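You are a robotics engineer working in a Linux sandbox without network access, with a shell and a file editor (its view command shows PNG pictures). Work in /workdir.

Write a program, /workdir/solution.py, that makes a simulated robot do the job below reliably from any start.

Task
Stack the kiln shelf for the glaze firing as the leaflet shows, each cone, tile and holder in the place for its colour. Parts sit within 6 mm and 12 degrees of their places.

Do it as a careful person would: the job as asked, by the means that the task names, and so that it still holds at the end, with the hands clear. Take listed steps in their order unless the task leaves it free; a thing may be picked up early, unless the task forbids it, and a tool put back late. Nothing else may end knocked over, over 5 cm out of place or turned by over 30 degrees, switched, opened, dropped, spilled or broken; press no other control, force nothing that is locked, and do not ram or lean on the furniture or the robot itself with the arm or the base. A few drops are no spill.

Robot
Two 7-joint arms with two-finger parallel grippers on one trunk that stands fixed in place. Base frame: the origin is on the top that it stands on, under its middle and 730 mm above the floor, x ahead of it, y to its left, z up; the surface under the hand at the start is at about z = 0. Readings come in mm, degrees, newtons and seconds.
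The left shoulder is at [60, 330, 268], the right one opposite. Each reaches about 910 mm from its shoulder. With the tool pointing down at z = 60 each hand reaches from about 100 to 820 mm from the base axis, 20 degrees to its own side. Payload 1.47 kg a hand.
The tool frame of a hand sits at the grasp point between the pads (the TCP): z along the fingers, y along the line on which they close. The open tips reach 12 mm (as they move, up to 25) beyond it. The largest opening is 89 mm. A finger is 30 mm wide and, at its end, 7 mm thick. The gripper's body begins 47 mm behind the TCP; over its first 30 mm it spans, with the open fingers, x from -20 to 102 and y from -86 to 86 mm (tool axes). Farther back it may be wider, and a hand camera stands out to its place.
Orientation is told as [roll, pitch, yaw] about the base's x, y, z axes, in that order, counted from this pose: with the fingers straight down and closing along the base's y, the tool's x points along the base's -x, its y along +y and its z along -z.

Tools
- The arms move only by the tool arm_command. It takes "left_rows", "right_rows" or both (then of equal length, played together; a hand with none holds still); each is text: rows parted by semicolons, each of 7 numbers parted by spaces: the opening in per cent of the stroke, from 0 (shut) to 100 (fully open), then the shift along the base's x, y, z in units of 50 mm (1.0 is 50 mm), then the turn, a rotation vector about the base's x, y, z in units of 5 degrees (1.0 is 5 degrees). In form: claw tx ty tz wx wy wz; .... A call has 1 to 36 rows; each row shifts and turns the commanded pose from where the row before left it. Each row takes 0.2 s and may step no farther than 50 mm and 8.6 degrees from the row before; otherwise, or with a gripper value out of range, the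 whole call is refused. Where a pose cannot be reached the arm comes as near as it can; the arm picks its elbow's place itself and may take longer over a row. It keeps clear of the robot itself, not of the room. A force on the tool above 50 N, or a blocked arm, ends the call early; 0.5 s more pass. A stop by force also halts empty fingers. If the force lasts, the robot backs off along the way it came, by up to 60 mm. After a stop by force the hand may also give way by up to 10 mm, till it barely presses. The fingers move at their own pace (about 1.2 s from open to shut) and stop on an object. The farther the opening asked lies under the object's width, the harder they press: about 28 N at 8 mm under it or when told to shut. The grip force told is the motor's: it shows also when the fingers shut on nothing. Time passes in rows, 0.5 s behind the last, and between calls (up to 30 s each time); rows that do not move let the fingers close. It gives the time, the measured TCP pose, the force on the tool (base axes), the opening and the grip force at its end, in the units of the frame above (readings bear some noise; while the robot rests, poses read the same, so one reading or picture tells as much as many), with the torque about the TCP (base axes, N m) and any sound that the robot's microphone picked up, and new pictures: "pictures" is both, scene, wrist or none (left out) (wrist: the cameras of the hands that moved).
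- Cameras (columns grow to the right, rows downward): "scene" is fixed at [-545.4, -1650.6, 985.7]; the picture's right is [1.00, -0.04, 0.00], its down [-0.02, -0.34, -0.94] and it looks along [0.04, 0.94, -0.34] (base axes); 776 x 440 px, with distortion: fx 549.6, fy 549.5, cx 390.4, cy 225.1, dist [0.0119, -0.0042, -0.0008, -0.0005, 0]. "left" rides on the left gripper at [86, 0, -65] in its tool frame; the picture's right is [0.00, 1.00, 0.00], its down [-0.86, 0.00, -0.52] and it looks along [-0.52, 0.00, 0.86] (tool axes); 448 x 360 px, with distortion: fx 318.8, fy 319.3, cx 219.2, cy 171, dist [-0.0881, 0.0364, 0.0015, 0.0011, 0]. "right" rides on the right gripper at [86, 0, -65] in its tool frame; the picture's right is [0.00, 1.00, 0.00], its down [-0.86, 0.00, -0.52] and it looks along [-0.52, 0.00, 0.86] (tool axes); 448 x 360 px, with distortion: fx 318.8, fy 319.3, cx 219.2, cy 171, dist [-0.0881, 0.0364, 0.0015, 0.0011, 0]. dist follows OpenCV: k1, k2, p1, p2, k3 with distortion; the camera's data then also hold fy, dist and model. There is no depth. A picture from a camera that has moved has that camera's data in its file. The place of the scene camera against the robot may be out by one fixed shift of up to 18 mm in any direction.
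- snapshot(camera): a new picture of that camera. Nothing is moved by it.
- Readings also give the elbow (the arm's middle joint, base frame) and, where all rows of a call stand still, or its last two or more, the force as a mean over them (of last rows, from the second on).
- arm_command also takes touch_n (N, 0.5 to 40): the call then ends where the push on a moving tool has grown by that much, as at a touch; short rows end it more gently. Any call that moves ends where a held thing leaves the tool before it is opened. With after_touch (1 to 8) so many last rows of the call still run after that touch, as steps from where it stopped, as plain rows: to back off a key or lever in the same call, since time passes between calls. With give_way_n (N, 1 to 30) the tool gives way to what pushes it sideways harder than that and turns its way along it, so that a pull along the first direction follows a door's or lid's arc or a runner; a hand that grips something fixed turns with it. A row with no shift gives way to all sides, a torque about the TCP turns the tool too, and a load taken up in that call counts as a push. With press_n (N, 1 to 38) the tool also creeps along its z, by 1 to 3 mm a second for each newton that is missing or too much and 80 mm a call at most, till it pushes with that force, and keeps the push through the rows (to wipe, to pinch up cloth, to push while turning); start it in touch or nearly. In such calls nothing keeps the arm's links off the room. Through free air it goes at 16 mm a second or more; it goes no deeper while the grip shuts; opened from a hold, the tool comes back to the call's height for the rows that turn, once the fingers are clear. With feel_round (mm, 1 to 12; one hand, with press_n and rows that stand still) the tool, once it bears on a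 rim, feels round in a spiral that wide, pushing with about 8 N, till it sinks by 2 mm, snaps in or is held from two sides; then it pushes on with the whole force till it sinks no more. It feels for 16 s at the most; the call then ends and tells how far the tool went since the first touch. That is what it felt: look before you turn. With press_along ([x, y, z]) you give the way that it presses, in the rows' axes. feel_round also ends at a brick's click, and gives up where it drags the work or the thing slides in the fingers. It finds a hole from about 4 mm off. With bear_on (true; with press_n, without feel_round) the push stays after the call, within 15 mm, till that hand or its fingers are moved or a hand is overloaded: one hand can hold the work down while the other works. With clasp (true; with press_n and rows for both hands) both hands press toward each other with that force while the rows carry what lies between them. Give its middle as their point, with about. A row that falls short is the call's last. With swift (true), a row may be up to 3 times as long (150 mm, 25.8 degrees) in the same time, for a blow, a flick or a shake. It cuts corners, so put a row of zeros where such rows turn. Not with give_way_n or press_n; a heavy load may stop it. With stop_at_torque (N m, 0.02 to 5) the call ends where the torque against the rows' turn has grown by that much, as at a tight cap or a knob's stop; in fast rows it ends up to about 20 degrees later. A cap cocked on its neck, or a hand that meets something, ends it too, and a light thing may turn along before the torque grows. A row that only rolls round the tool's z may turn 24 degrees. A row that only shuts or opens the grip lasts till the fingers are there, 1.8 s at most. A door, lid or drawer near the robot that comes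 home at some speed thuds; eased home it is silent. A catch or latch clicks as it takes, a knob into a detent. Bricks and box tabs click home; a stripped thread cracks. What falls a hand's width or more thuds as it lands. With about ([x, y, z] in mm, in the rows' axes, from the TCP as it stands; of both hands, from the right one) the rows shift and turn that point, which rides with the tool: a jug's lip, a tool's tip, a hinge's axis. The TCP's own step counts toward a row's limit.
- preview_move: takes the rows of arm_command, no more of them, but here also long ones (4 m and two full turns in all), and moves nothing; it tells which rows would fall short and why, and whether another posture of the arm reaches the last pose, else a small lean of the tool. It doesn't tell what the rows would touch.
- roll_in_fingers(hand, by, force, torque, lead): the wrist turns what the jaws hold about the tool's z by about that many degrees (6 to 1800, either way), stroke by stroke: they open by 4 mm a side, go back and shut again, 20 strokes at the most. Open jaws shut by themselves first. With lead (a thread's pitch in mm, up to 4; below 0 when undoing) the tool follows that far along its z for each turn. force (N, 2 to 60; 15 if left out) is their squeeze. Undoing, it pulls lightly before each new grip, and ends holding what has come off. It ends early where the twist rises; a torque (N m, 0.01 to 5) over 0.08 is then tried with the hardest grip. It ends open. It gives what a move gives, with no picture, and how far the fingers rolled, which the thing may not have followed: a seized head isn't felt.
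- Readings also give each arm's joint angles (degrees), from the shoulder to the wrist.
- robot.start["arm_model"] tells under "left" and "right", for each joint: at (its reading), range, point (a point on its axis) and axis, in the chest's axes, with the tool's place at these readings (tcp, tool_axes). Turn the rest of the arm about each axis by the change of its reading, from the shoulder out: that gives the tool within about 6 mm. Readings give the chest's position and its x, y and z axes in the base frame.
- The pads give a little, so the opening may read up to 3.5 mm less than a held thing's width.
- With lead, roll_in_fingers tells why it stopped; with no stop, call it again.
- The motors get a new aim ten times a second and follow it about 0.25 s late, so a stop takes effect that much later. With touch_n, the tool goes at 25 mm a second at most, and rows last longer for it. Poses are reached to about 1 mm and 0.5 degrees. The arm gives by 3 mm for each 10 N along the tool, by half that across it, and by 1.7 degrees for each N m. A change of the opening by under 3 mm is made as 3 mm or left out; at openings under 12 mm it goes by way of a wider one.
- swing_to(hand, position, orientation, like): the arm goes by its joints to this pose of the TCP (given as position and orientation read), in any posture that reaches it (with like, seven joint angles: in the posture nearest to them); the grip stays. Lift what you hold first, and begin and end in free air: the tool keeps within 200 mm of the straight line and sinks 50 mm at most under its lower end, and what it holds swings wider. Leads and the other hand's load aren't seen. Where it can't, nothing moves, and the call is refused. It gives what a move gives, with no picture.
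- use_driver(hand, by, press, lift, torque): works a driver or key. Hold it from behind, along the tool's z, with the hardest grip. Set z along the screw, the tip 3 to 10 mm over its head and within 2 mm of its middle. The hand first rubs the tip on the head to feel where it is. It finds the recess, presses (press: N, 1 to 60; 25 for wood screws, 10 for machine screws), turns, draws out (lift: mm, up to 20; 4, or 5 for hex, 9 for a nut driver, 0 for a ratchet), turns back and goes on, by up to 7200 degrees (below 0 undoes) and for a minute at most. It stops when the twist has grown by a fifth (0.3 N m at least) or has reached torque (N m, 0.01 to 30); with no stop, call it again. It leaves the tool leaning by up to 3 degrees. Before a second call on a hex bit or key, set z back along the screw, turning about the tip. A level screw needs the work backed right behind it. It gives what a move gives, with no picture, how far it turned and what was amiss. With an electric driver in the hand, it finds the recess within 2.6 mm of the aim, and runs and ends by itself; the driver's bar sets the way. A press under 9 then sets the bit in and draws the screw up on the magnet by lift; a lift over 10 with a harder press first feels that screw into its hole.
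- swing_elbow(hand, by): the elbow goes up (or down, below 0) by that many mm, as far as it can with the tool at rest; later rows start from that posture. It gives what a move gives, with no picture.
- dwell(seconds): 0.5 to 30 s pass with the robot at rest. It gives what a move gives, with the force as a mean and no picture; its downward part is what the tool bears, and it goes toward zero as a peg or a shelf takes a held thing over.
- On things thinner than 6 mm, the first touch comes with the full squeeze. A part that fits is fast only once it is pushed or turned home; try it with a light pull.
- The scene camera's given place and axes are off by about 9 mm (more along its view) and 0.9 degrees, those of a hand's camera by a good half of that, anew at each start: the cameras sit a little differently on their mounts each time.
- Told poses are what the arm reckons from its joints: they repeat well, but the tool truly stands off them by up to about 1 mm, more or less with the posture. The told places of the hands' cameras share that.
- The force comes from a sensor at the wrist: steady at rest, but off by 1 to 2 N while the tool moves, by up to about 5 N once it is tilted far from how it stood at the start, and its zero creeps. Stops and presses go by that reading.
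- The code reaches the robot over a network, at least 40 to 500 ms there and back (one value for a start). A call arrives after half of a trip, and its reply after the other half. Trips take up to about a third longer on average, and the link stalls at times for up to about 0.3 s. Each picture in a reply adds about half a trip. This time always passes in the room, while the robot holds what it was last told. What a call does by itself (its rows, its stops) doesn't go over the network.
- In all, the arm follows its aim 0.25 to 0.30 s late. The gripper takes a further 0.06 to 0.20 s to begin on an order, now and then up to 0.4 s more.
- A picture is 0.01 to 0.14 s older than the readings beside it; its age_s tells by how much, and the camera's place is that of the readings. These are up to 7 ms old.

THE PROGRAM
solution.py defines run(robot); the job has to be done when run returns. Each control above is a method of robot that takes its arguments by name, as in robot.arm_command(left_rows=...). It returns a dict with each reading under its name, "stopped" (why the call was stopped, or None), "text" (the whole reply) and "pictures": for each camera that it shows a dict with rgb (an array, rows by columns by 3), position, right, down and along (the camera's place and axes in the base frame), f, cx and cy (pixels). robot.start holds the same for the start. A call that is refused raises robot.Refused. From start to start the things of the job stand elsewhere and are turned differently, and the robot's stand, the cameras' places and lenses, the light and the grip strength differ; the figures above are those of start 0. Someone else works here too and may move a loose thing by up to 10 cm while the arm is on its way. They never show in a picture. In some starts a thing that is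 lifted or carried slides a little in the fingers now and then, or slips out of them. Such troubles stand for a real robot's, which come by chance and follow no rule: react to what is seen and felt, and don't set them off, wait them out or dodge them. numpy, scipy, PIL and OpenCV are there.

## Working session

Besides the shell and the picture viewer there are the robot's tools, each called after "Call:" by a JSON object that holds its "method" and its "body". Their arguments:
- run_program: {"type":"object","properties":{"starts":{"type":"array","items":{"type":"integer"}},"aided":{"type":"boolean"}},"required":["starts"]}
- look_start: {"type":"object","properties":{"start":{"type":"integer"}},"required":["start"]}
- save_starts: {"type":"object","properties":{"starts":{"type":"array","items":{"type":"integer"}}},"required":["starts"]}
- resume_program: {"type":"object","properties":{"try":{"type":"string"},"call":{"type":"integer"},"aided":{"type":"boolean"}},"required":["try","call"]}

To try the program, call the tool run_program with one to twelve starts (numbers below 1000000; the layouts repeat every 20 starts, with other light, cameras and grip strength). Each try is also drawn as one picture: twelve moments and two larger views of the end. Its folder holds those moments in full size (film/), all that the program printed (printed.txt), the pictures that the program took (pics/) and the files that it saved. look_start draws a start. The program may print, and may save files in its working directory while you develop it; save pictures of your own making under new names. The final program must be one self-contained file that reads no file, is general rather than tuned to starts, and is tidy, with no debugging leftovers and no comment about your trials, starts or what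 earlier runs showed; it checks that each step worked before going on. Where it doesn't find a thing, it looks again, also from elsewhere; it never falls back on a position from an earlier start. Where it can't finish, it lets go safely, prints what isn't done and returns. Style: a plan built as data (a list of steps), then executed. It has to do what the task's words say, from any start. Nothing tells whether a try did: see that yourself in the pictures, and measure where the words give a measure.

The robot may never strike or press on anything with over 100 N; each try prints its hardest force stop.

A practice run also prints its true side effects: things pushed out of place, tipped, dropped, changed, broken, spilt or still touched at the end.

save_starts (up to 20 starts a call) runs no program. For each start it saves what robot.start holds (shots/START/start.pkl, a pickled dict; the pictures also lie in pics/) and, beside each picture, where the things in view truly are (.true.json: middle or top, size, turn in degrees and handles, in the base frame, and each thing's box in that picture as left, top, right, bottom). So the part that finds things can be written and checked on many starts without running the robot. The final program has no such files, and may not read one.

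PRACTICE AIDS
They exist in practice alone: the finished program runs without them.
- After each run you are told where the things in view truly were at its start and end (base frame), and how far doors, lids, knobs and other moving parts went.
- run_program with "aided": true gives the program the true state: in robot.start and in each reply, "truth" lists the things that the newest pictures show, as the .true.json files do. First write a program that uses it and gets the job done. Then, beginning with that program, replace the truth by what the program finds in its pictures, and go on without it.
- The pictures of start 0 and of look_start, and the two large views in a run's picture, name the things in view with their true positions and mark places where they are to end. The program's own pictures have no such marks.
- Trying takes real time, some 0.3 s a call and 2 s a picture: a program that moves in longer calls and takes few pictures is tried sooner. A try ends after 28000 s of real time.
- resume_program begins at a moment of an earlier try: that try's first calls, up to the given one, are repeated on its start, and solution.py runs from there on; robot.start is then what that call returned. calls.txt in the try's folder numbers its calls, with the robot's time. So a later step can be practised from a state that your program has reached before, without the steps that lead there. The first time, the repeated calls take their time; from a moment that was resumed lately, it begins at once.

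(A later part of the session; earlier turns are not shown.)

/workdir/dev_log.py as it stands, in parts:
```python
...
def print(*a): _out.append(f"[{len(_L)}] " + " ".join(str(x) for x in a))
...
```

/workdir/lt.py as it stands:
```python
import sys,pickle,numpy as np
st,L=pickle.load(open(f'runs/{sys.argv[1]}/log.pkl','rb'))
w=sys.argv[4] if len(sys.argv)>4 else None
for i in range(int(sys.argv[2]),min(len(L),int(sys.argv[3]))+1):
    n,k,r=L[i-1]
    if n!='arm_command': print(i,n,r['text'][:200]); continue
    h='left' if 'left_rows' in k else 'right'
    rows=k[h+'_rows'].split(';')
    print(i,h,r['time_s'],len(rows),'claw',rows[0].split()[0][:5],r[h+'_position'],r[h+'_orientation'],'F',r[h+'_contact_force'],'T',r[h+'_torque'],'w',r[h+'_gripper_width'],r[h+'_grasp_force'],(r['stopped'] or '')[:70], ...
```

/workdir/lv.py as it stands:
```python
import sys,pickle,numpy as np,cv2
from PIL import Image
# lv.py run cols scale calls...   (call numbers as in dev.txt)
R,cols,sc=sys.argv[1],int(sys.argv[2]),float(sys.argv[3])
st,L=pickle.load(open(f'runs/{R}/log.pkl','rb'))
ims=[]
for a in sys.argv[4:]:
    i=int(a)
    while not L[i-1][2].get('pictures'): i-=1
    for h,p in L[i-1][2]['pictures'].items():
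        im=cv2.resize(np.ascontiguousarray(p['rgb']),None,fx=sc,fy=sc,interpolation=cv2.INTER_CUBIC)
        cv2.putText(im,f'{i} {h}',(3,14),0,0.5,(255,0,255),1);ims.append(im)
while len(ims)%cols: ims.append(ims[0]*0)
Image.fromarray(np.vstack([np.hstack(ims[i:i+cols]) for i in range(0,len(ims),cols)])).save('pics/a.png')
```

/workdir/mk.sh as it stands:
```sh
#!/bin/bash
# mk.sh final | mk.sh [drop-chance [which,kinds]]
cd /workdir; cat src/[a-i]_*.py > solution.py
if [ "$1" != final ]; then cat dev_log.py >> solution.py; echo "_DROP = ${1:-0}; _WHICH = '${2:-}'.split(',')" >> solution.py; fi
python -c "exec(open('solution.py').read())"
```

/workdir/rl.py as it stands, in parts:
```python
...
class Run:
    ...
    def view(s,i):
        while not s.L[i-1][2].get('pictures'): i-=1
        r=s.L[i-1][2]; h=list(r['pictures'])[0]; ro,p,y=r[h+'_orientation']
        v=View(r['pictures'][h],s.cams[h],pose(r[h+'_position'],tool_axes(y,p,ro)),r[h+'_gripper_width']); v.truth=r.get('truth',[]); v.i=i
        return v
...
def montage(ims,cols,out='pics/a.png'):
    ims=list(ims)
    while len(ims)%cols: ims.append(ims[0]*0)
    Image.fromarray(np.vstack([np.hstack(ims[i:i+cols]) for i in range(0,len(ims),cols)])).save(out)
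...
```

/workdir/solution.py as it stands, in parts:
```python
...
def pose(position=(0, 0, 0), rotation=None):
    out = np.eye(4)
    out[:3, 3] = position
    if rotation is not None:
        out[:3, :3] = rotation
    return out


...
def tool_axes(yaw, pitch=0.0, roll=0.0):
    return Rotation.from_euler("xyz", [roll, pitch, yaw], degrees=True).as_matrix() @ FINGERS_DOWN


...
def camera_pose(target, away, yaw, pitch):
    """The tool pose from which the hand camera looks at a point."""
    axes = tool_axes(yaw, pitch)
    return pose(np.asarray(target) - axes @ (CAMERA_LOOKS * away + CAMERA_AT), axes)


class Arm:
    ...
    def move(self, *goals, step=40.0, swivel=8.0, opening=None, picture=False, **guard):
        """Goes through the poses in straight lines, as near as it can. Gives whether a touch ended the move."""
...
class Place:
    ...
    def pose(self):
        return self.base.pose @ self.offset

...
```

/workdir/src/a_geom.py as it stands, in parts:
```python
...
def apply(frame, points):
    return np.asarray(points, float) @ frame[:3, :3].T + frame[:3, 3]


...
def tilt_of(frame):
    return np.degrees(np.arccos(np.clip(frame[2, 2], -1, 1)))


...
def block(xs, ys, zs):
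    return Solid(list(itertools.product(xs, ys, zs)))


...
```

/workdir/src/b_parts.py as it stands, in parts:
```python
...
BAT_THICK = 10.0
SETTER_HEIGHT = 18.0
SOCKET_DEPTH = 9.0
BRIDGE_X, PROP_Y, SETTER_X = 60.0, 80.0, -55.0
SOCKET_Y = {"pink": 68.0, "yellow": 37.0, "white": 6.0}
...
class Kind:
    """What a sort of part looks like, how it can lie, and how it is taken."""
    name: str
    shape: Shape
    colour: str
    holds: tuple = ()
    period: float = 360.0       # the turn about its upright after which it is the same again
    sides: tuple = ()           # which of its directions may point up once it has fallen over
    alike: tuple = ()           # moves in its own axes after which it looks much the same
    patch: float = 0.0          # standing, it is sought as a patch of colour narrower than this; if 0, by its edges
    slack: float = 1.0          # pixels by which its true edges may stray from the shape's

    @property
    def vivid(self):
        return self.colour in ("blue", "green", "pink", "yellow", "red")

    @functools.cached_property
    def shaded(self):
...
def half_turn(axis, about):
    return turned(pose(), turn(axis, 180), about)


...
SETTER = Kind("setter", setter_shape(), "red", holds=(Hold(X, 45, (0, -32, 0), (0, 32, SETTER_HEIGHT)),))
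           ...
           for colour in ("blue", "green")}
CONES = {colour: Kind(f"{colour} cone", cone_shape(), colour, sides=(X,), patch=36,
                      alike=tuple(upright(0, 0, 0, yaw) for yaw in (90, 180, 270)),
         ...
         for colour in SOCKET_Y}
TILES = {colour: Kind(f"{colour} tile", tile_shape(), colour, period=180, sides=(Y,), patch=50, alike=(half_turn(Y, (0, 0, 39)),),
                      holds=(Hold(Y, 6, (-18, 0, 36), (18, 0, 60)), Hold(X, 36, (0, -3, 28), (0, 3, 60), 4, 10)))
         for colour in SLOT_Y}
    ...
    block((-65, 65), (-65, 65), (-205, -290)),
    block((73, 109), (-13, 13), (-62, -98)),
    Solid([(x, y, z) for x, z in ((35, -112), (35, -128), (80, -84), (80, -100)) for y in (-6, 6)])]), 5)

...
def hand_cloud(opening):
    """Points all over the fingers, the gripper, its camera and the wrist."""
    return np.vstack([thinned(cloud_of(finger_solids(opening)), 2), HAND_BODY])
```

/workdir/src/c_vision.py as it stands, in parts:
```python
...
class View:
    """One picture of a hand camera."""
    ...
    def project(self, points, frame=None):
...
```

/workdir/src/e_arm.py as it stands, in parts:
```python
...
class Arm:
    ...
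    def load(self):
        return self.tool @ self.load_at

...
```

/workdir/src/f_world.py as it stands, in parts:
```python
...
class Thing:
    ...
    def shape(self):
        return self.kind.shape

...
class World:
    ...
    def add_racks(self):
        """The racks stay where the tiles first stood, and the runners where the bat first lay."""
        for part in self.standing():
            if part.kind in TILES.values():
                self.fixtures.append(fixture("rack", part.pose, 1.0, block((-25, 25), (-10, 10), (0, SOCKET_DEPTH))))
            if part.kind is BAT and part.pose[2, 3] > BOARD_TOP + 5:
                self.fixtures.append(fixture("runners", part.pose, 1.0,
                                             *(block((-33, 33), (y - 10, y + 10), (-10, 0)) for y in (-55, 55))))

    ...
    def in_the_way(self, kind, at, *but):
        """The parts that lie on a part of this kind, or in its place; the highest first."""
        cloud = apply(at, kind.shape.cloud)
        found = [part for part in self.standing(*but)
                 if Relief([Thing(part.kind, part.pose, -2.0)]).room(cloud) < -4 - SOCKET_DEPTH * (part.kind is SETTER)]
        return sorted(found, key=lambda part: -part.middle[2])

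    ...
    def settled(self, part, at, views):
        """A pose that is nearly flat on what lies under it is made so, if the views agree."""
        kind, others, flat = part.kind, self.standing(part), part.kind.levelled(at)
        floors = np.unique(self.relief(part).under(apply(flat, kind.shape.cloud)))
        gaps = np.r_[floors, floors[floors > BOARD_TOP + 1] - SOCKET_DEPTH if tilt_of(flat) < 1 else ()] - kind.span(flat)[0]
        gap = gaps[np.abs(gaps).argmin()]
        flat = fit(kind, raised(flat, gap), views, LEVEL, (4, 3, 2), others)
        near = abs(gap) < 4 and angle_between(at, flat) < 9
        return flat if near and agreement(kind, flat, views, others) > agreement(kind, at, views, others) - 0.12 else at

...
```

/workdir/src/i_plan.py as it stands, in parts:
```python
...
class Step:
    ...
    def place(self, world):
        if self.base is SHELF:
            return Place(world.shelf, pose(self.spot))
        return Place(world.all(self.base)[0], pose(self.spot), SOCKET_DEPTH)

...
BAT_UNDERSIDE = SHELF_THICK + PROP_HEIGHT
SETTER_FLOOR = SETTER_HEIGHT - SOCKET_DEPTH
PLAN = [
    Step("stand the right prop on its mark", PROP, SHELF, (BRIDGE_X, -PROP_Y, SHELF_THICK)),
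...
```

```bash
cd /workdir && python lt.py 017_start3 138 154 green.phone | cut -c1-230; python - <<'E'
from rl import *
R=Run('017_start3')
for i in [125,140,141,142,144,145,146,149,150]:
    v=R.view(i); print(i,[(t['name'][:14],t['centre'],t['yaw'],t['tilt']) for t in v.truth if any(w in t['name'] for w in ('setter','yellow','green phone','bat'))])
E
python lv.py 017_start3 3 1.0 140 141 142 145 149 150
```

```text
138 right 343.5 5 claw 7.874 [190.5, -289.9, 72.5] [0.1, 29.7, -0.2] F [0.0, 0.6, -1.2] T [-0.08, 0.09, 0.04] w 14.8 20.5  []
139 right 351.5 36 claw 7.874 [240.2, -67.8, 101.3] [-0.1, 29.8, -0.2] F [0.1, 0.5, -1.7] T [-0.07, 0.12, 0.04] w 14.8 20.6  []
140 right 353.7 8 claw 7.874 [249.9, 12.8, 101.7] [-0.1, 29.8, 0.3] F [0.5, 0.5, -1.4] T [-0.06, 0.17, 0.03] w 14.8 20.3  []
141 right 356.0 7 claw 7.874 [250.7, 9.7, 86.2] [-0.1, 29.5, 0.2] F [-0.1, 0.4, -1.3] T [-0.05, 0.08, 0.03] w 14.8 20.6 stopped in row 7 (right hand): the force on the tool changed by as muc []
142 right 373.3 1 claw 7.874 [254.3, 12.3, 84.8] [0.0, 28.6, -2.6] F [-2.8, -0.2, 4.0] T [-0.14, -0.51, -0.08] w 15.3 20.1  []
143 right 374.7 3 claw 7.874 [254.7, 11.0, 86.8] [0.0, 29.9, -2.6] F [0.1, 0.7, -2.0] T [-0.08, 0.15, 0.04] w 15.3 20.3  []
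144 right 376.1 3 claw 7.874 [249.9, 10.4, 88.1] [0.2, 29.4, 0.0] F [0.3, 0.5, -1.6] T [-0.08, 0.14, 0.04] w 15.3 20.7  []
145 right 377.9 21 claw 7.874 [249.5, 10.9, 85.1] [0.2, 29.2, 0.0] F [-0.1, 0.8, -1.2] T [-0.1, 0.06, 0.05] w 15.3 20.7 stopped in row 5 (right hand): the force on the tool changed by as muc []
146 right 389.4 1 claw 7.874 [246.5, 10.2, 74.3] [-0.5, 28.3, 4.3] F [0.1, 0.5, -0.9] T [-0.08, 0.13, 0.02] w 15.3 20.3 stopped in row 1 (right hand): it sank and bears again, or is held fro []
147 right 390.9 1 claw 39.37 [246.4, 10.2, 74.2] [-0.5, 28.2, 4.3] F [0.1, 0.5, -1.6] T [-0.08, 0.13, 0.03] w 35.1 0.1  []
148 right 392.8 6 claw 39.37 [246.4, 10.6, 138.9] [-0.5, 28.2, 4.2] F [0.1, 1.1, -1.8] T [-0.16, 0.15, 0.06] w 35.1 0.0  []
149 right 394.7 6 claw 100.0 [229.6, 11.2, 210.3] [0.2, 7.9, 1.2] F [0.6, 0.5, -0.7] T [-0.08, 0.1, 0.01] w 88.8 0.1  []
150 right 398.4 15 claw 100.0 [247.6, 29.1, 209.8] [-0.1, 7.6, -88.7] F [0.3, -0.3, 0.0] T [0.04, 0.04, 0.0] w 88.8 0.1  []
151 right 403.1 16 claw 100.0 [300.9, -450.1, 330.7] [0.0, -0.2, -150.1] F [0.6, 0.4, -0.2] T [-0.08, 0.08, -0.01] w 88.8 0.1  []
152 swing_to time_s: 404.8
left_position: [300.3, 450.2, 330.2]
left_orientation: [-0.2, -0.1, 150.0]
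left_contact_force: [-0.2, 0.2, 0.4]
left_torque: [-0.03, -0.04, -0.02]
left_gripper_width: 88.8
left_grasp_for
153 preview_move every row is in reach
154 right 408.9 16 claw 100.0 [366.2, -10.5, 210.3] [-0.2, -0.2, -90.0] F [-0.1, 0.4, -0.5] T [-0.07, -0.02, -0.01] w 88.8 0.1  []
125 [('narrow kiln ba', [363.0, -26.0, 84.0], 90.0, 0), ('test setter', [248.0, -26.0, 33.0], -90.0, 0), ('yellow witness', [188.0, -290.0, 45.0], -90.0, 0), ('unfired green ', [362.0, -23.0, 109.0], -90.0, 0)]
140 [('narrow kiln ba', [363.0, -26.0, 84.0], 90.0, 0), ('test setter', [248.0, -26.0, 33.0], -90.0, 0), ('yellow witness', [247.0, 13.0, 94.0], -90.0, 0), ('unfired green ', [362.0, -23.0, 109.0], -90.0, 0)]
141 [('narrow kiln ba', [363.0, -26.0, 84.0], 90.0, 0), ('test setter', [248.0, -26.0, 33.0], -90.0, 0), ('yellow witness', [248.0, 10.0, 78.0], -90.0, 0), ('unfired green ', [362.0, -23.0, 109.0], -90.0, 0)]
142 [('narrow kiln ba', [363.0, -26.0, 84.0], 90.0, 0), ('test setter', [248.0, -26.0, 33.0], -90.0, 0), ('yellow witness', [252.0, 13.0, 77.0], -92.0, 1), ('unfired green ', [364.0, -27.0, 111.0], -90.0, 3)]
144 [('narrow kiln ba', [363.0, -26.0, 84.0], 90.0, 0), ('test setter', [248.0, -26.0, 33.0], -90.0, 0), ('yellow witness', [247.0, 11.0, 80.0], -90.0, 0), ('unfired green ', [364.0, -29.0, 109.0], -90.0, 0)]
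145 [('narrow kiln ba', [363.0, -26.0, 84.0], 90.0, 0), ('test setter', [248.0, -26.0, 33.0], -90.0, 0), ('yellow witness', [247.0, 12.0, 77.0], -90.0, 0), ('unfired green ', [364.0, -29.0, 109.0], -90.0, 0)]
146 [('narrow kiln ba', [363.0, -26.0, 84.0], 90.0, 0), ('test setter', [246.0, -27.0, 33.0], -88.0, 0), ('yellow witness', [244.0, 10.0, 66.0], -85.0, 1), ('unfired green ', [367.0, -29.0, 109.0], -89.0, 0)]
149 [('narrow kiln ba', [363.0, -26.0, 84.0], 90.0, 0), ('test setter', [246.0, -27.0, 33.0], -88.0, 0), ('yellow witness', [245.0, 10.0, 66.0], -85.0, 0), ('unfired green ', [367.0, -29.0, 109.0], -89.0, 0)]
150 [('narrow kiln ba', [363.0, -26.0, 84.0], 90.0, 0), ('test setter', [246.0, -27.0, 33.0], -88.0, 0), ('yellow witness', [245.0, 10.0, 66.0], -85.0, 0), ('unfired green ', [367.0, -29.0, 109.0], -89.0, 0)]
```

View /workdir/pics/a.png

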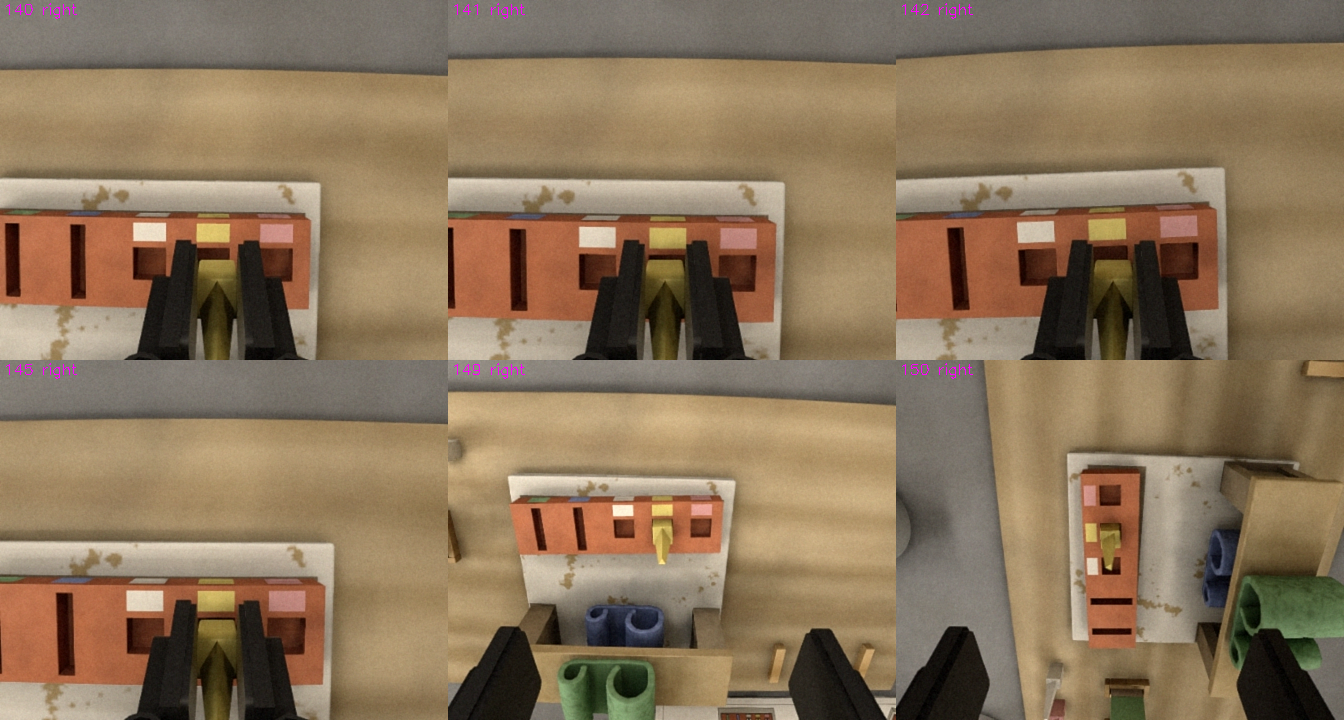

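```bash
cd /workdir && ls runs/017_start3 runs/017_start3/film; ls pics | head -50
```

```text
runs/017_start3:
calls.txt
dev.txt
est.pkl
film
film.png
log.pkl
pics
printed.txt
search.pkl
solution.py

runs/017_start3/film:
00_0s.png
01_29s.png
02_55s.png
03_94s.png
04_127s.png
05_161s.png
06_212s.png
07_267s.png
08_335s.png
09_416s.png
10_521s.png
11_621s.png
a.png
b.png
m.png
m2.png
```

View /workdir/runs/017_start3/film.png

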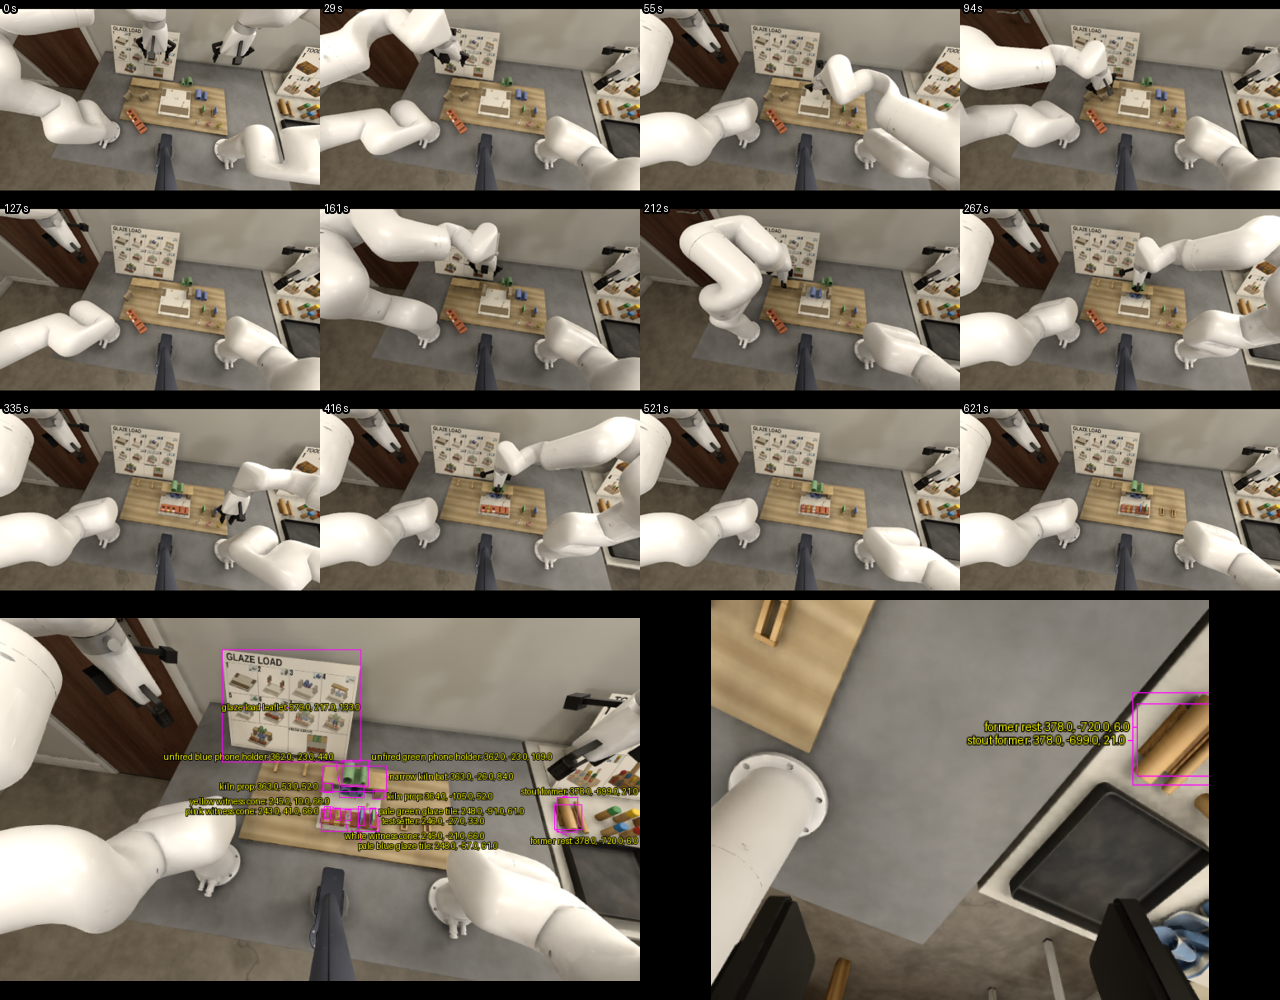

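```bash
cd /workdir && cat src/[a-e]_*.py > solution.py && cat >> solution.py <<'E'
import pickle
def run(robot):
    L,R=Arm(robot,'left'),Arm(robot,'right')
    out=[]
    R.move(pose((400,-150,200),tool_axes(0)),opening=15)
    L.move(pose((400,250,330),tool_axes(-90)))
    L.move(camera_pose((400,-150,320),330,-90,-59),picture=True)
    for yaw in (0,-45,-90,-135,-179,-270):
        R.move(pose((400,-150,200),tool_axes(yaw)))
        L.move(picture=True); R.reply=L.reply
        out.append((L.reply['pictures']['left'],L.tool,L.opening,R.tool))
    pickle.dump(out,open('hand.pkl','wb'))
E
```

```text
(no output)
```

Call:
{"method": "run_program", "body": {"starts": [1], "aided": true}}

```text
start 1: the program ran to its end; ended at 32 s after 15 calls; force stops 0; side effects: none; picture: runs/018_start1/film.png
truly, at the start (base frame, mm): kiln prop middle [340.0, 168.0, 40.0], turned -64.0 degrees; kiln prop middle [341.0, 307.0, 40.0], turned -106.0 degrees; narrow kiln bat middle [463.0, 240.0, 27.0], turned -90.0 degrees; test setter middle [204.0, 1.0, 21.0], turned -81.0 degrees; pale blue glaze tile middle [318.0, -215.0, 42.0], turned -90.0 degrees; unfired blue phone holder middle [428.0, -136.0, 32.0], turned -90.0 degrees; pale green glaze tile middle [318.0, -145.0, 42.0], turned -90.0 degrees; unfired green phone holder middle [461.0, -231.0, 32.0], turned -77.0 degrees; marked kiln shelf middle [353.0, 25.0, 18.0], turned -90.0 degrees; kiln load ware board middle [353.0, 25.0, 11.0], turned -90.0 degrees; glaze load leaflet middle [628.0, 295.0, 133.0], turned -90.0 degrees
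truly, at the end (base frame, mm): kiln prop middle [340.0, 168.0, 40.0], turned -64.0 degrees; kiln prop middle [341.0, 307.0, 40.0], turned -106.0 degrees; narrow kiln bat middle [463.0, 240.0, 27.0], turned -90.0 degrees; test setter middle [204.0, 1.0, 21.0], turned -81.0 degrees; pink witness cone middle [238.0, -180.0, 45.0], turned -90.0 degrees; yellow witness cone middle [238.0, -240.0, 45.0], turned -90.0 degrees; white witness cone middle [238.0, -120.0, 45.0], turned -90.0 degrees; pale blue glaze tile middle [318.0, -215.0, 42.0], turned -90.0 degrees; unfired blue phone holder middle [428.0, -136.0, 32.0], turned -90.0 degrees; pale green glaze tile middle [318.0, -145.0, 42.0], turned -90.0 degrees; unfired green phone holder middle [461.0, -231.0, 32.0], turned -77.0 degrees; marked kiln shelf middle [353.0, 25.0, 18.0], turned -90.0 degrees; kiln load ware board middle [353.0, 25.0, 11.0], turned -90.0 degrees; glaze load leaflet middle [628.0, 295.0, 133.0], turned -90.0 degrees
```

```bash
cd /workdir && cat > t_hand.py <<'E'
from rl import *
out=pickle.load(open('runs/018_start1/hand.pkl','rb'))
cam=Run('017_start1').cams['left']
ims=[]
for pic,tool,op,rt in out:
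    v=View(pic,cam,tool,op); k=1.8
    im=cv2.resize(v.rgb.astype('u1'),None,fx=k,fy=k,interpolation=cv2.INTER_CUBIC)
    px=v.project(apply(rt,hand_cloud(15)))
    m=np.zeros(im.shape[:2],'u1')
    for p in px: cv2.circle(m,tuple(int(x) for x in (p+.5)*k),1,255,-1)
    m=cv2.morphologyEx(m,cv2.MORPH_CLOSE,np.ones((11,11)))
    cs,_=cv2.findContours(m,cv2.RETR_EXTERNAL,cv2.CHAIN_APPROX_NONE); cv2.drawContours(im,cs,-1,(255,0,0),1)
    for z in range(0,-200,-25):
        p=v.project(apply(rt,[[0,0,z]]))[0]; cv2.putText(im,str(z),tuple(int(x) for x in (p+.5)*k),0,0.35,(0,0,255),1)
    ims.append(im[:, 130:-130])
montage(ims,3)
E
python t_hand.py
```

```text
(no output)
```

View /workdir/pics/a.png

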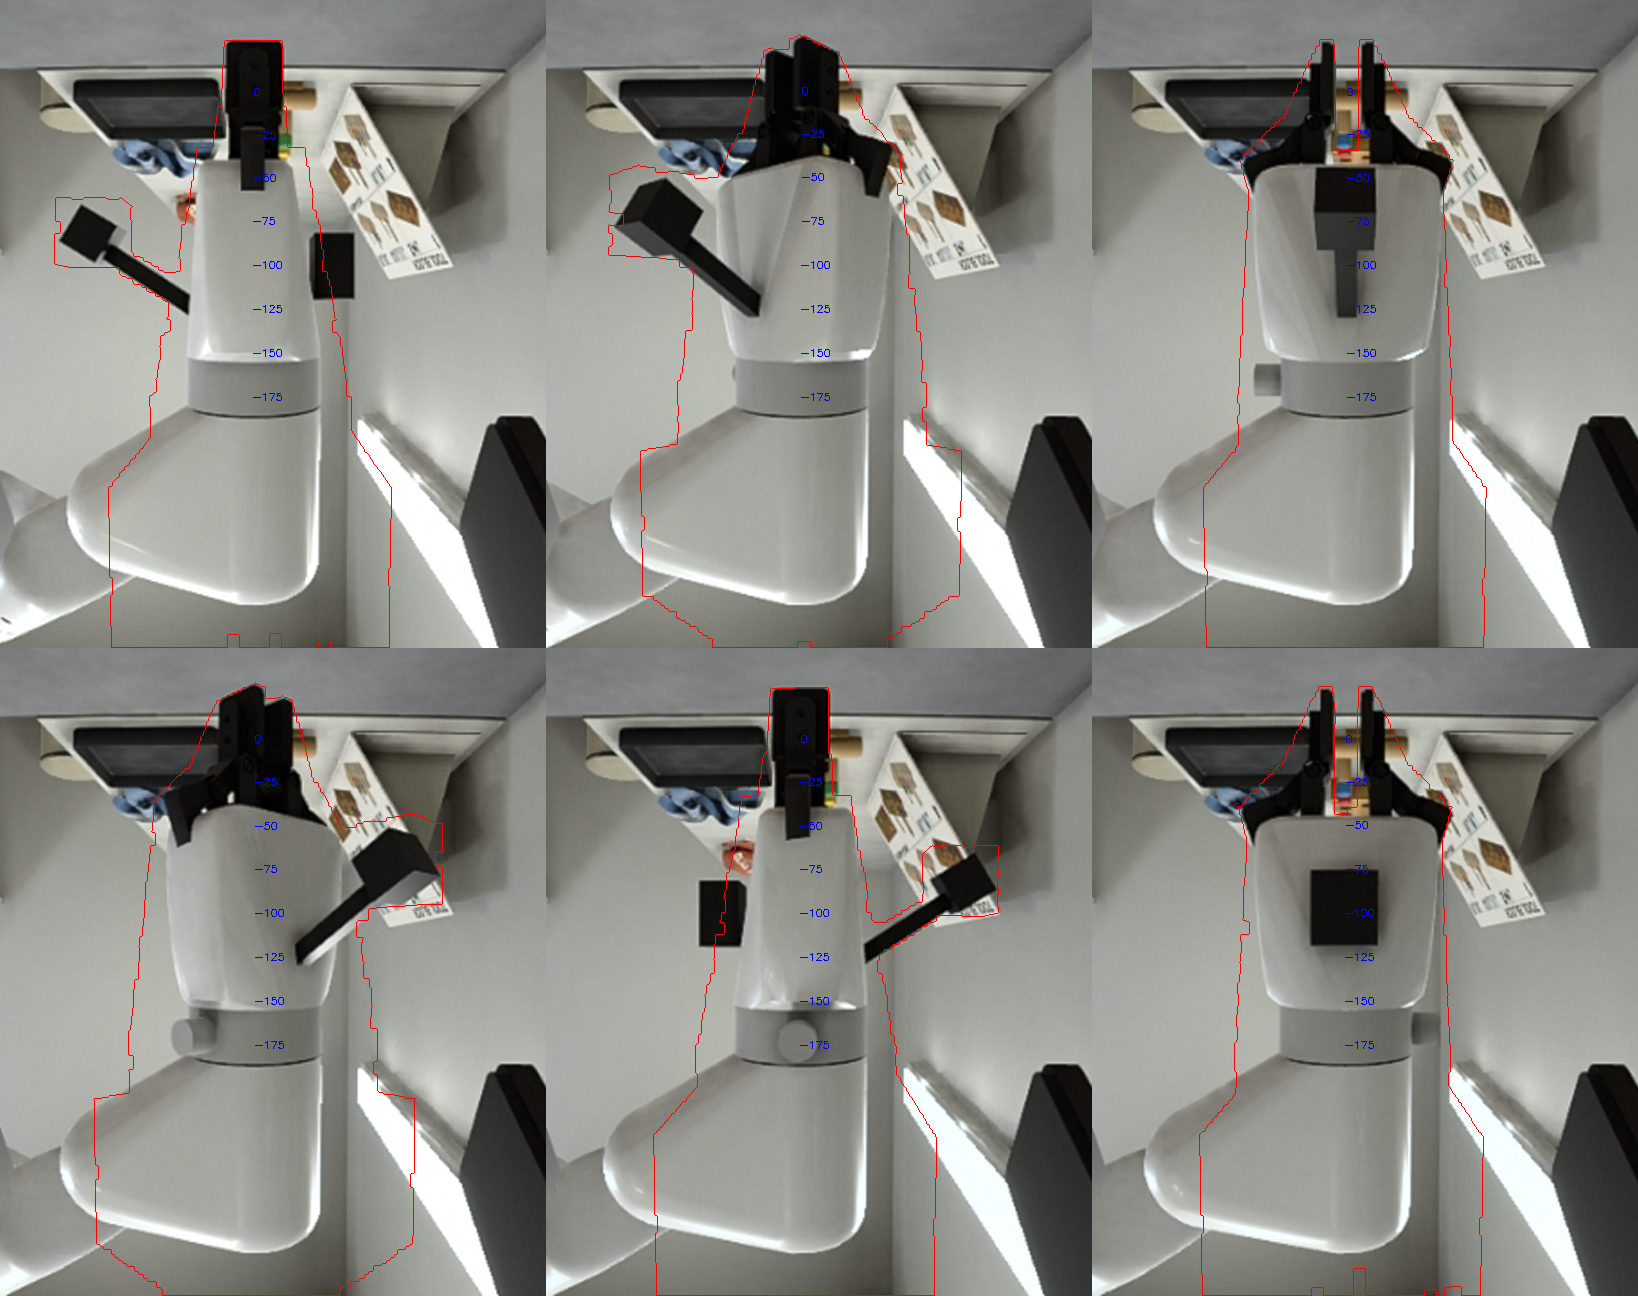

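```bash
cd /workdir && cat > ed.py <<'E'
def sub(f,a,b,n=1):
    import glob
    f=glob.glob(f'/workdir/src/{f}_*.py')[0] if len(f)==1 else f
    s=open(f).read(); assert s.count(a)>=1,(f,a); open(f,'w').write(s.replace(a,b) if n==0 else s.replace(a,b,n))
def cut(f,a,b,new):
    import glob
    f=glob.glob(f'/workdir/src/{f}_*.py')[0] if len(f)==1 else f
    s=open(f).read(); i=s.index(a); j=s.index(b,i+1) if b else len(s); open(f,'w').write(s[:i]+new+s[j:])
E
python - <<'E'
from ed import *
sub('b','''    block((73, 109), (-13, 13), (-62, -98)),
''','''    block((73, 112), (-14, 14), (-62, -98)),
    block((-56, -30), (-17, 17), (-82, -120)),
''')
sub('b','SOCKET_DEPTH = 9.0\n','')
sub('b','''    patch: float = 0.0 ''','''    sunk: float = 0.0           # how deep it stands in its socket or slot
    patch: float = 0.0 ''')
sub('b','sides=(X,), patch=36','sides=(X,), sunk=9, patch=36')
sub('b','sides=(Y,), patch=50, alike=(half_turn(Y, (0, 0, 39)),),\n                      holds','sides=(Y,), sunk=11, patch=50,\n                      alike=(half_turn(Y, (0, 0, 39)),),\n                      holds')
sub('f','(-10, 10), (0, SOCKET_DEPTH))','(-10, 10), (0, part.kind.sunk))')
sub('f','-4 - SOCKET_DEPTH * (part.kind is SETTER)','-4 - kind.sunk * (part.kind is SETTER)')
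sub('f','- SOCKET_DEPTH if tilt_of(flat)','- kind.sunk if tilt_of(flat)')
sub('i','pose(self.spot), SOCKET_DEPTH)','pose(self.spot - self.kind.sunk * Z), self.kind.sunk)')
sub('i','SETTER_FLOOR = SETTER_HEIGHT - SOCKET_DEPTH\n','')
sub('i','SETTER_FLOOR','SETTER_HEIGHT',0)
E
grep -n SOCKET_DEPTH src/*; ./mk.sh
cat > an.sh <<'E'
#!/bin/bash
# an.sh RUNNO : the notable lines of each try
for d in runs/$1_*; do echo "== $d"; awk '
/ search / && $1=="[19]" { if ($0 ~ /None/) print; next }
/GRIP/ { k=$3" "$4; if ($3=="prop"||$3=="bat"||$3=="setter") k=$3; n[k]++; if ($0 !~ /lean 0 0/ || n[k]>1+(k=="prop")) print; next }
/  load / { next } /let go/ { next } /confirm .* True/ {next} /feel .*sank/ {next} /review .* True/ {next}
{ print }' $d/dev.txt | sed 's/np.float64//; s/the commanded pose is now the measured one//' | cut -c1-200; done
E
chmod +x an.sh
```

```text
(no output)
```

Call:
{"method": "run_program", "body": {"starts": [5,6,8,15], "aided": true}}

```text
start 5: the program ran to its end; ended at 763 s after 229 calls; force stops 0; side effects: none; picture: runs/019_start5/film.png
truly, at the start (base frame, mm): kiln prop middle [306.0, 283.0, 40.0], turned 75.0 degrees; kiln prop middle [331.0, 124.0, 40.0], turned -76.0 degrees; narrow kiln bat middle [413.0, 190.0, 27.0], turned -90.0 degrees; test setter middle [203.0, 193.0, 21.0], turned -90.0 degrees; pink witness cone middle [188.0, -230.0, 45.0], turned -90.0 degrees; yellow witness cone middle [188.0, -290.0, 45.0], turned -90.0 degrees; white witness cone middle [188.0, -170.0, 45.0], turned -90.0 degrees; pale blue glaze tile middle [268.0, -265.0, 42.0], turned -90.0 degrees; unfired blue phone holder middle [378.0, -186.0, 32.0], turned -90.0 degrees; pale green glaze tile middle [268.0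, -195.0, 42.0], turned -90.0 degrees; unfired green phone holder middle [414.0, -299.0, 32.0], turned -105.0 degrees; glaze load leaflet middle [578.0, 245.0, 133.0], turned -90.0 degrees; marked kiln shelf middle [303.0, -25.0, 18.0], turned -90.0 degrees; kiln load ware board middle [303.0, -25.0, 11.0], turned -90.0 degrees
truly, at the end (base frame, mm): kiln prop middle [362.0, 73.0, 42.0], turned 87.0 degrees; kiln prop middle [363.0, -108.0, 52.0], turned -90.0 degrees; narrow kiln bat middle [413.0, 190.0, 27.0], turned -90.0 degrees; test setter middle [203.0, 193.0, 21.0], turned -90.0 degrees; pink witness cone middle [188.0, -230.0, 45.0], turned -90.0 degrees; yellow witness cone middle [188.0, -290.0, 45.0], turned -90.0 degrees; white witness cone middle [188.0, -170.0, 45.0], turned -90.0 degrees; pale blue glaze tile middle [268.0, -265.0, 42.0], turned -90.0 degrees; unfired blue phone holder middle [378.0, -186.0, 32.0], turned -90.0 degrees; pale green glaze tile middle [268.0, -195.0, 42.0], turned -90.0 degrees; unfired green phone holder middle [414.0, -299.0, 32.0], turned -105.0 degrees; stout former middle [378.0, -699.0, 21.0], turned -90.0 degrees; glaze load leaflet middle [578.0, 245.0, 133.0], turned -90.0 degrees; former rest middle [378.0, -720.0, 6.0], turned -90.0 degrees
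[229] Not done: stand the green tile in its slot
[229] cpu 121 calls 229 troubles 8

start 6: the program ran to its end; ended at 601 s after 230 calls; force stops 0; side effects: none; picture: runs/019_start6/film.png
truly, at the start (base frame, mm): kiln prop middle [383.0, 301.0, 40.0], turned 171.0 degrees; kiln prop middle [361.0, 191.0, 40.0], turned 30.0 degrees; narrow kiln bat middle [463.0, 240.0, 27.0], turned -90.0 degrees; test setter middle [226.0, 222.0, 21.0], turned 21.0 degrees; white witness cone middle [238.0, -120.0, 45.0], turned -90.0 degrees; pale blue glaze tile middle [318.0, -215.0, 42.0], turned -90.0 degrees; unfired blue phone holder middle [407.0, -122.0, 32.0], turned -179.0 degrees; pale green glaze tile middle [318.0, -145.0, 42.0], turned -90.0 degrees; unfired green phone holder middle [496.0, -308.0, 29.0], turned 172.0 degrees; marked kiln shelf middle [353.0, 25.0, 18.0], turned -90.0 degrees; kiln load ware board middle [353.0, 25.0, 11.0], turned -90.0 degrees; glaze load leaflet middle [628.0, 295.0, 133.0], turned -90.0 degrees
truly, at the end (base frame, mm): kiln prop middle [414.0, 105.0, 52.0], turned -90.0 degrees; kiln prop middle [413.0, -54.0, 52.0], turned -90.0 degrees; narrow kiln bat middle [413.0, 27.0, 84.0], turned 90.0 degrees; test setter middle [297.0, 24.0, 33.0], turned -90.0 degrees; pink witness cone middle [297.0, 91.0, 66.0], turned -90.0 degrees; yellow witness cone middle [297.0, 61.0, 66.0], turned -91.0 degrees; white witness cone middle [296.0, 30.0, 66.0], turned -90.0 degrees; pale blue glaze tile middle [296.0, -6.0, 61.0], turned -90.0 degrees; unfired blue phone holder middle [414.0, 25.0, 44.0], turned -90.0 degrees; pale green glaze tile middle [297.0, -40.0, 61.0], turned -90.0 degrees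; unfired green phone holder middle [414.0, 26.0, 109.0], turned -89.0 degrees; stout former middle [428.0, -649.0, 21.0], turned -90.0 degrees; former rest middle [428.0, -670.0, 6.0], turned -90.0 degrees; black tray middle [238.0, -725.0, 15.0], turned -90.0 degrees; glaze load leaflet middle [628.0, 295.0, 133.0], turned -90.0 degrees
[230] The shelf is stacked.
[230] cpu 37 calls 230 troubles 1

start 8: the program ran to its end; ended at 669 s after 243 calls; force stops 0; side effects: none; picture: runs/019_start8/film.png
truly, at the start (base frame, mm): kiln prop middle [308.0, 120.0, 40.0], turned -90.0 degrees; kiln prop middle [349.0, 186.0, 40.0], turned -26.0 degrees; narrow kiln bat middle [413.0, 190.0, 27.0], turned -90.0 degrees; test setter middle [169.0, 136.0, 21.0], turned -5.0 degrees; pink witness cone middle [188.0, -230.0, 45.0], turned -90.0 degrees; yellow witness cone middle [188.0, -290.0, 45.0], turned -90.0 degrees; white witness cone middle [188.0, -170.0, 45.0], turned -90.0 degrees; pale blue glaze tile middle [268.0, -265.0, 42.0], turned -90.0 degrees; unfired blue phone holder middle [378.0, -186.0, 32.0], turned -90.0 degrees; pale green glaze tile middle [268.0, -195.0, 42.0], turned -90.0 degrees; unfired green phone holder middle [474.0, -165.0, 30.0], turned 80.0 degrees; marked kiln shelf middle [303.0, -25.0, 18.0], turned -90.0 degrees; kiln load ware board middle [303.0, -25.0, 11.0], turned -90.0 degrees; glaze load leaflet middle [578.0, 245.0, 133.0], turned -90.0 degrees
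truly, at the end (base frame, mm): kiln prop middle [364.0, -103.0, 52.0], turned -90.0 degrees; kiln prop middle [362.0, 56.0, 52.0], turned -90.0 degrees; narrow kiln bat middle [362.0, -25.0, 84.0], turned 90.0 degrees; test setter middle [247.0, -25.0, 33.0], turned -90.0 degrees; pink witness cone middle [248.0, 42.0, 66.0], turned -90.0 degrees; yellow witness cone middle [248.0, 12.0, 66.0], turned -90.0 degrees; white witness cone middle [248.0, -19.0, 66.0], turned -90.0 degrees; pale blue glaze tile middle [248.0, -56.0, 61.0], turned 90.0 degrees; unfired blue phone holder middle [363.0, -24.0, 44.0], turned -91.0 degrees; pale green glaze tile middle [248.0, -89.0, 61.0], turned -90.0 degrees; unfired green phone holder middle [363.0, -22.0, 109.0], turned -89.0 degrees; stout former middle [378.0, -699.0, 21.0], turned -90.0 degrees; glaze load leaflet middle [578.0, 245.0, 133.0], turned -90.0 degrees; former rest middle [378.0, -720.0, 6.0], turned -90.0 degrees
[243] The shelf is stacked.
[243] cpu 30 calls 243 troubles 0

start 15: the program ran to its end; ended at 581 s after 243 calls; force stops 0; side effects: none; picture: runs/019_start15/film.png
truly, at the start (base frame, mm): kiln prop middle [332.0, 83.0, 40.0], turned -108.0 degrees; narrow kiln bat middle [413.0, 140.0, 27.0], turned -90.0 degrees; test setter middle [144.0, 83.0, 21.0], turned -102.0 degrees; pink witness cone middle [188.0, -280.0, 45.0], turned -90.0 degrees; yellow witness cone middle [188.0, -340.0, 45.0], turned -90.0 degrees; white witness cone middle [188.0, -220.0, 45.0], turned -90.0 degrees; pale blue glaze tile middle [268.0, -315.0, 42.0], turned -90.0 degrees; unfired blue phone holder middle [353.0, -298.0, 32.0], turned 42.0 degrees; pale green glaze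 tile middle [268.0, -245.0, 42.0], turned -90.0 degrees; unfired green phone holder middle [290.0, -406.0, 30.0], turned -83.0 degrees; glaze load leaflet middle [578.0, 195.0, 133.0], turned -90.0 degrees; marked kiln shelf middle [303.0, -75.0, 18.0], turned -90.0 degrees; kiln load ware board middle [303.0, -75.0, 11.0], turned -90.0 degrees; black tray middle [188.0, -825.0, 15.0], turned -90.0 degrees; stout former middle [378.0, -749.0, 21.0], turned -90.0 degrees; former rest middle [378.0, -770.0, 6.0], turned -90.0 degrees
truly, at the end (base frame, mm): kiln prop middle [362.0, -153.0, 52.0], turned -90.0 degrees; kiln prop middle [363.0, 5.0, 52.0], turned 90.0 degrees; narrow kiln bat middle [364.0, -72.0, 84.0], turned 90.0 degrees; test setter middle [249.0, -72.0, 33.0], turned -90.0 degrees; pink witness cone middle [250.0, -4.0, 66.0], turned -90.0 degrees; yellow witness cone middle [248.0, -36.0, 66.0], turned -89.0 degrees; white witness cone middle [249.0, -66.0, 66.0], turned -90.0 degrees; pale blue glaze tile middle [249.0, -103.0, 61.0], turned -90.0 degrees; unfired blue phone holder middle [362.0, -73.0, 44.0], turned -90.0 degrees; pale green glaze tile middle [249.0, -136.0, 61.0], turned -90.0 degrees; unfired green phone holder middle [363.0, -74.0, 109.0], turned -90.0 degrees; stout former middle [378.0, -749.0, 21.0], turned -90.0 degrees; glaze load leaflet middle [578.0, 195.0, 133.0], turned -90.0 degrees
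[243] The shelf is stacked.
[243] cpu 28 calls 243 troubles 0
```

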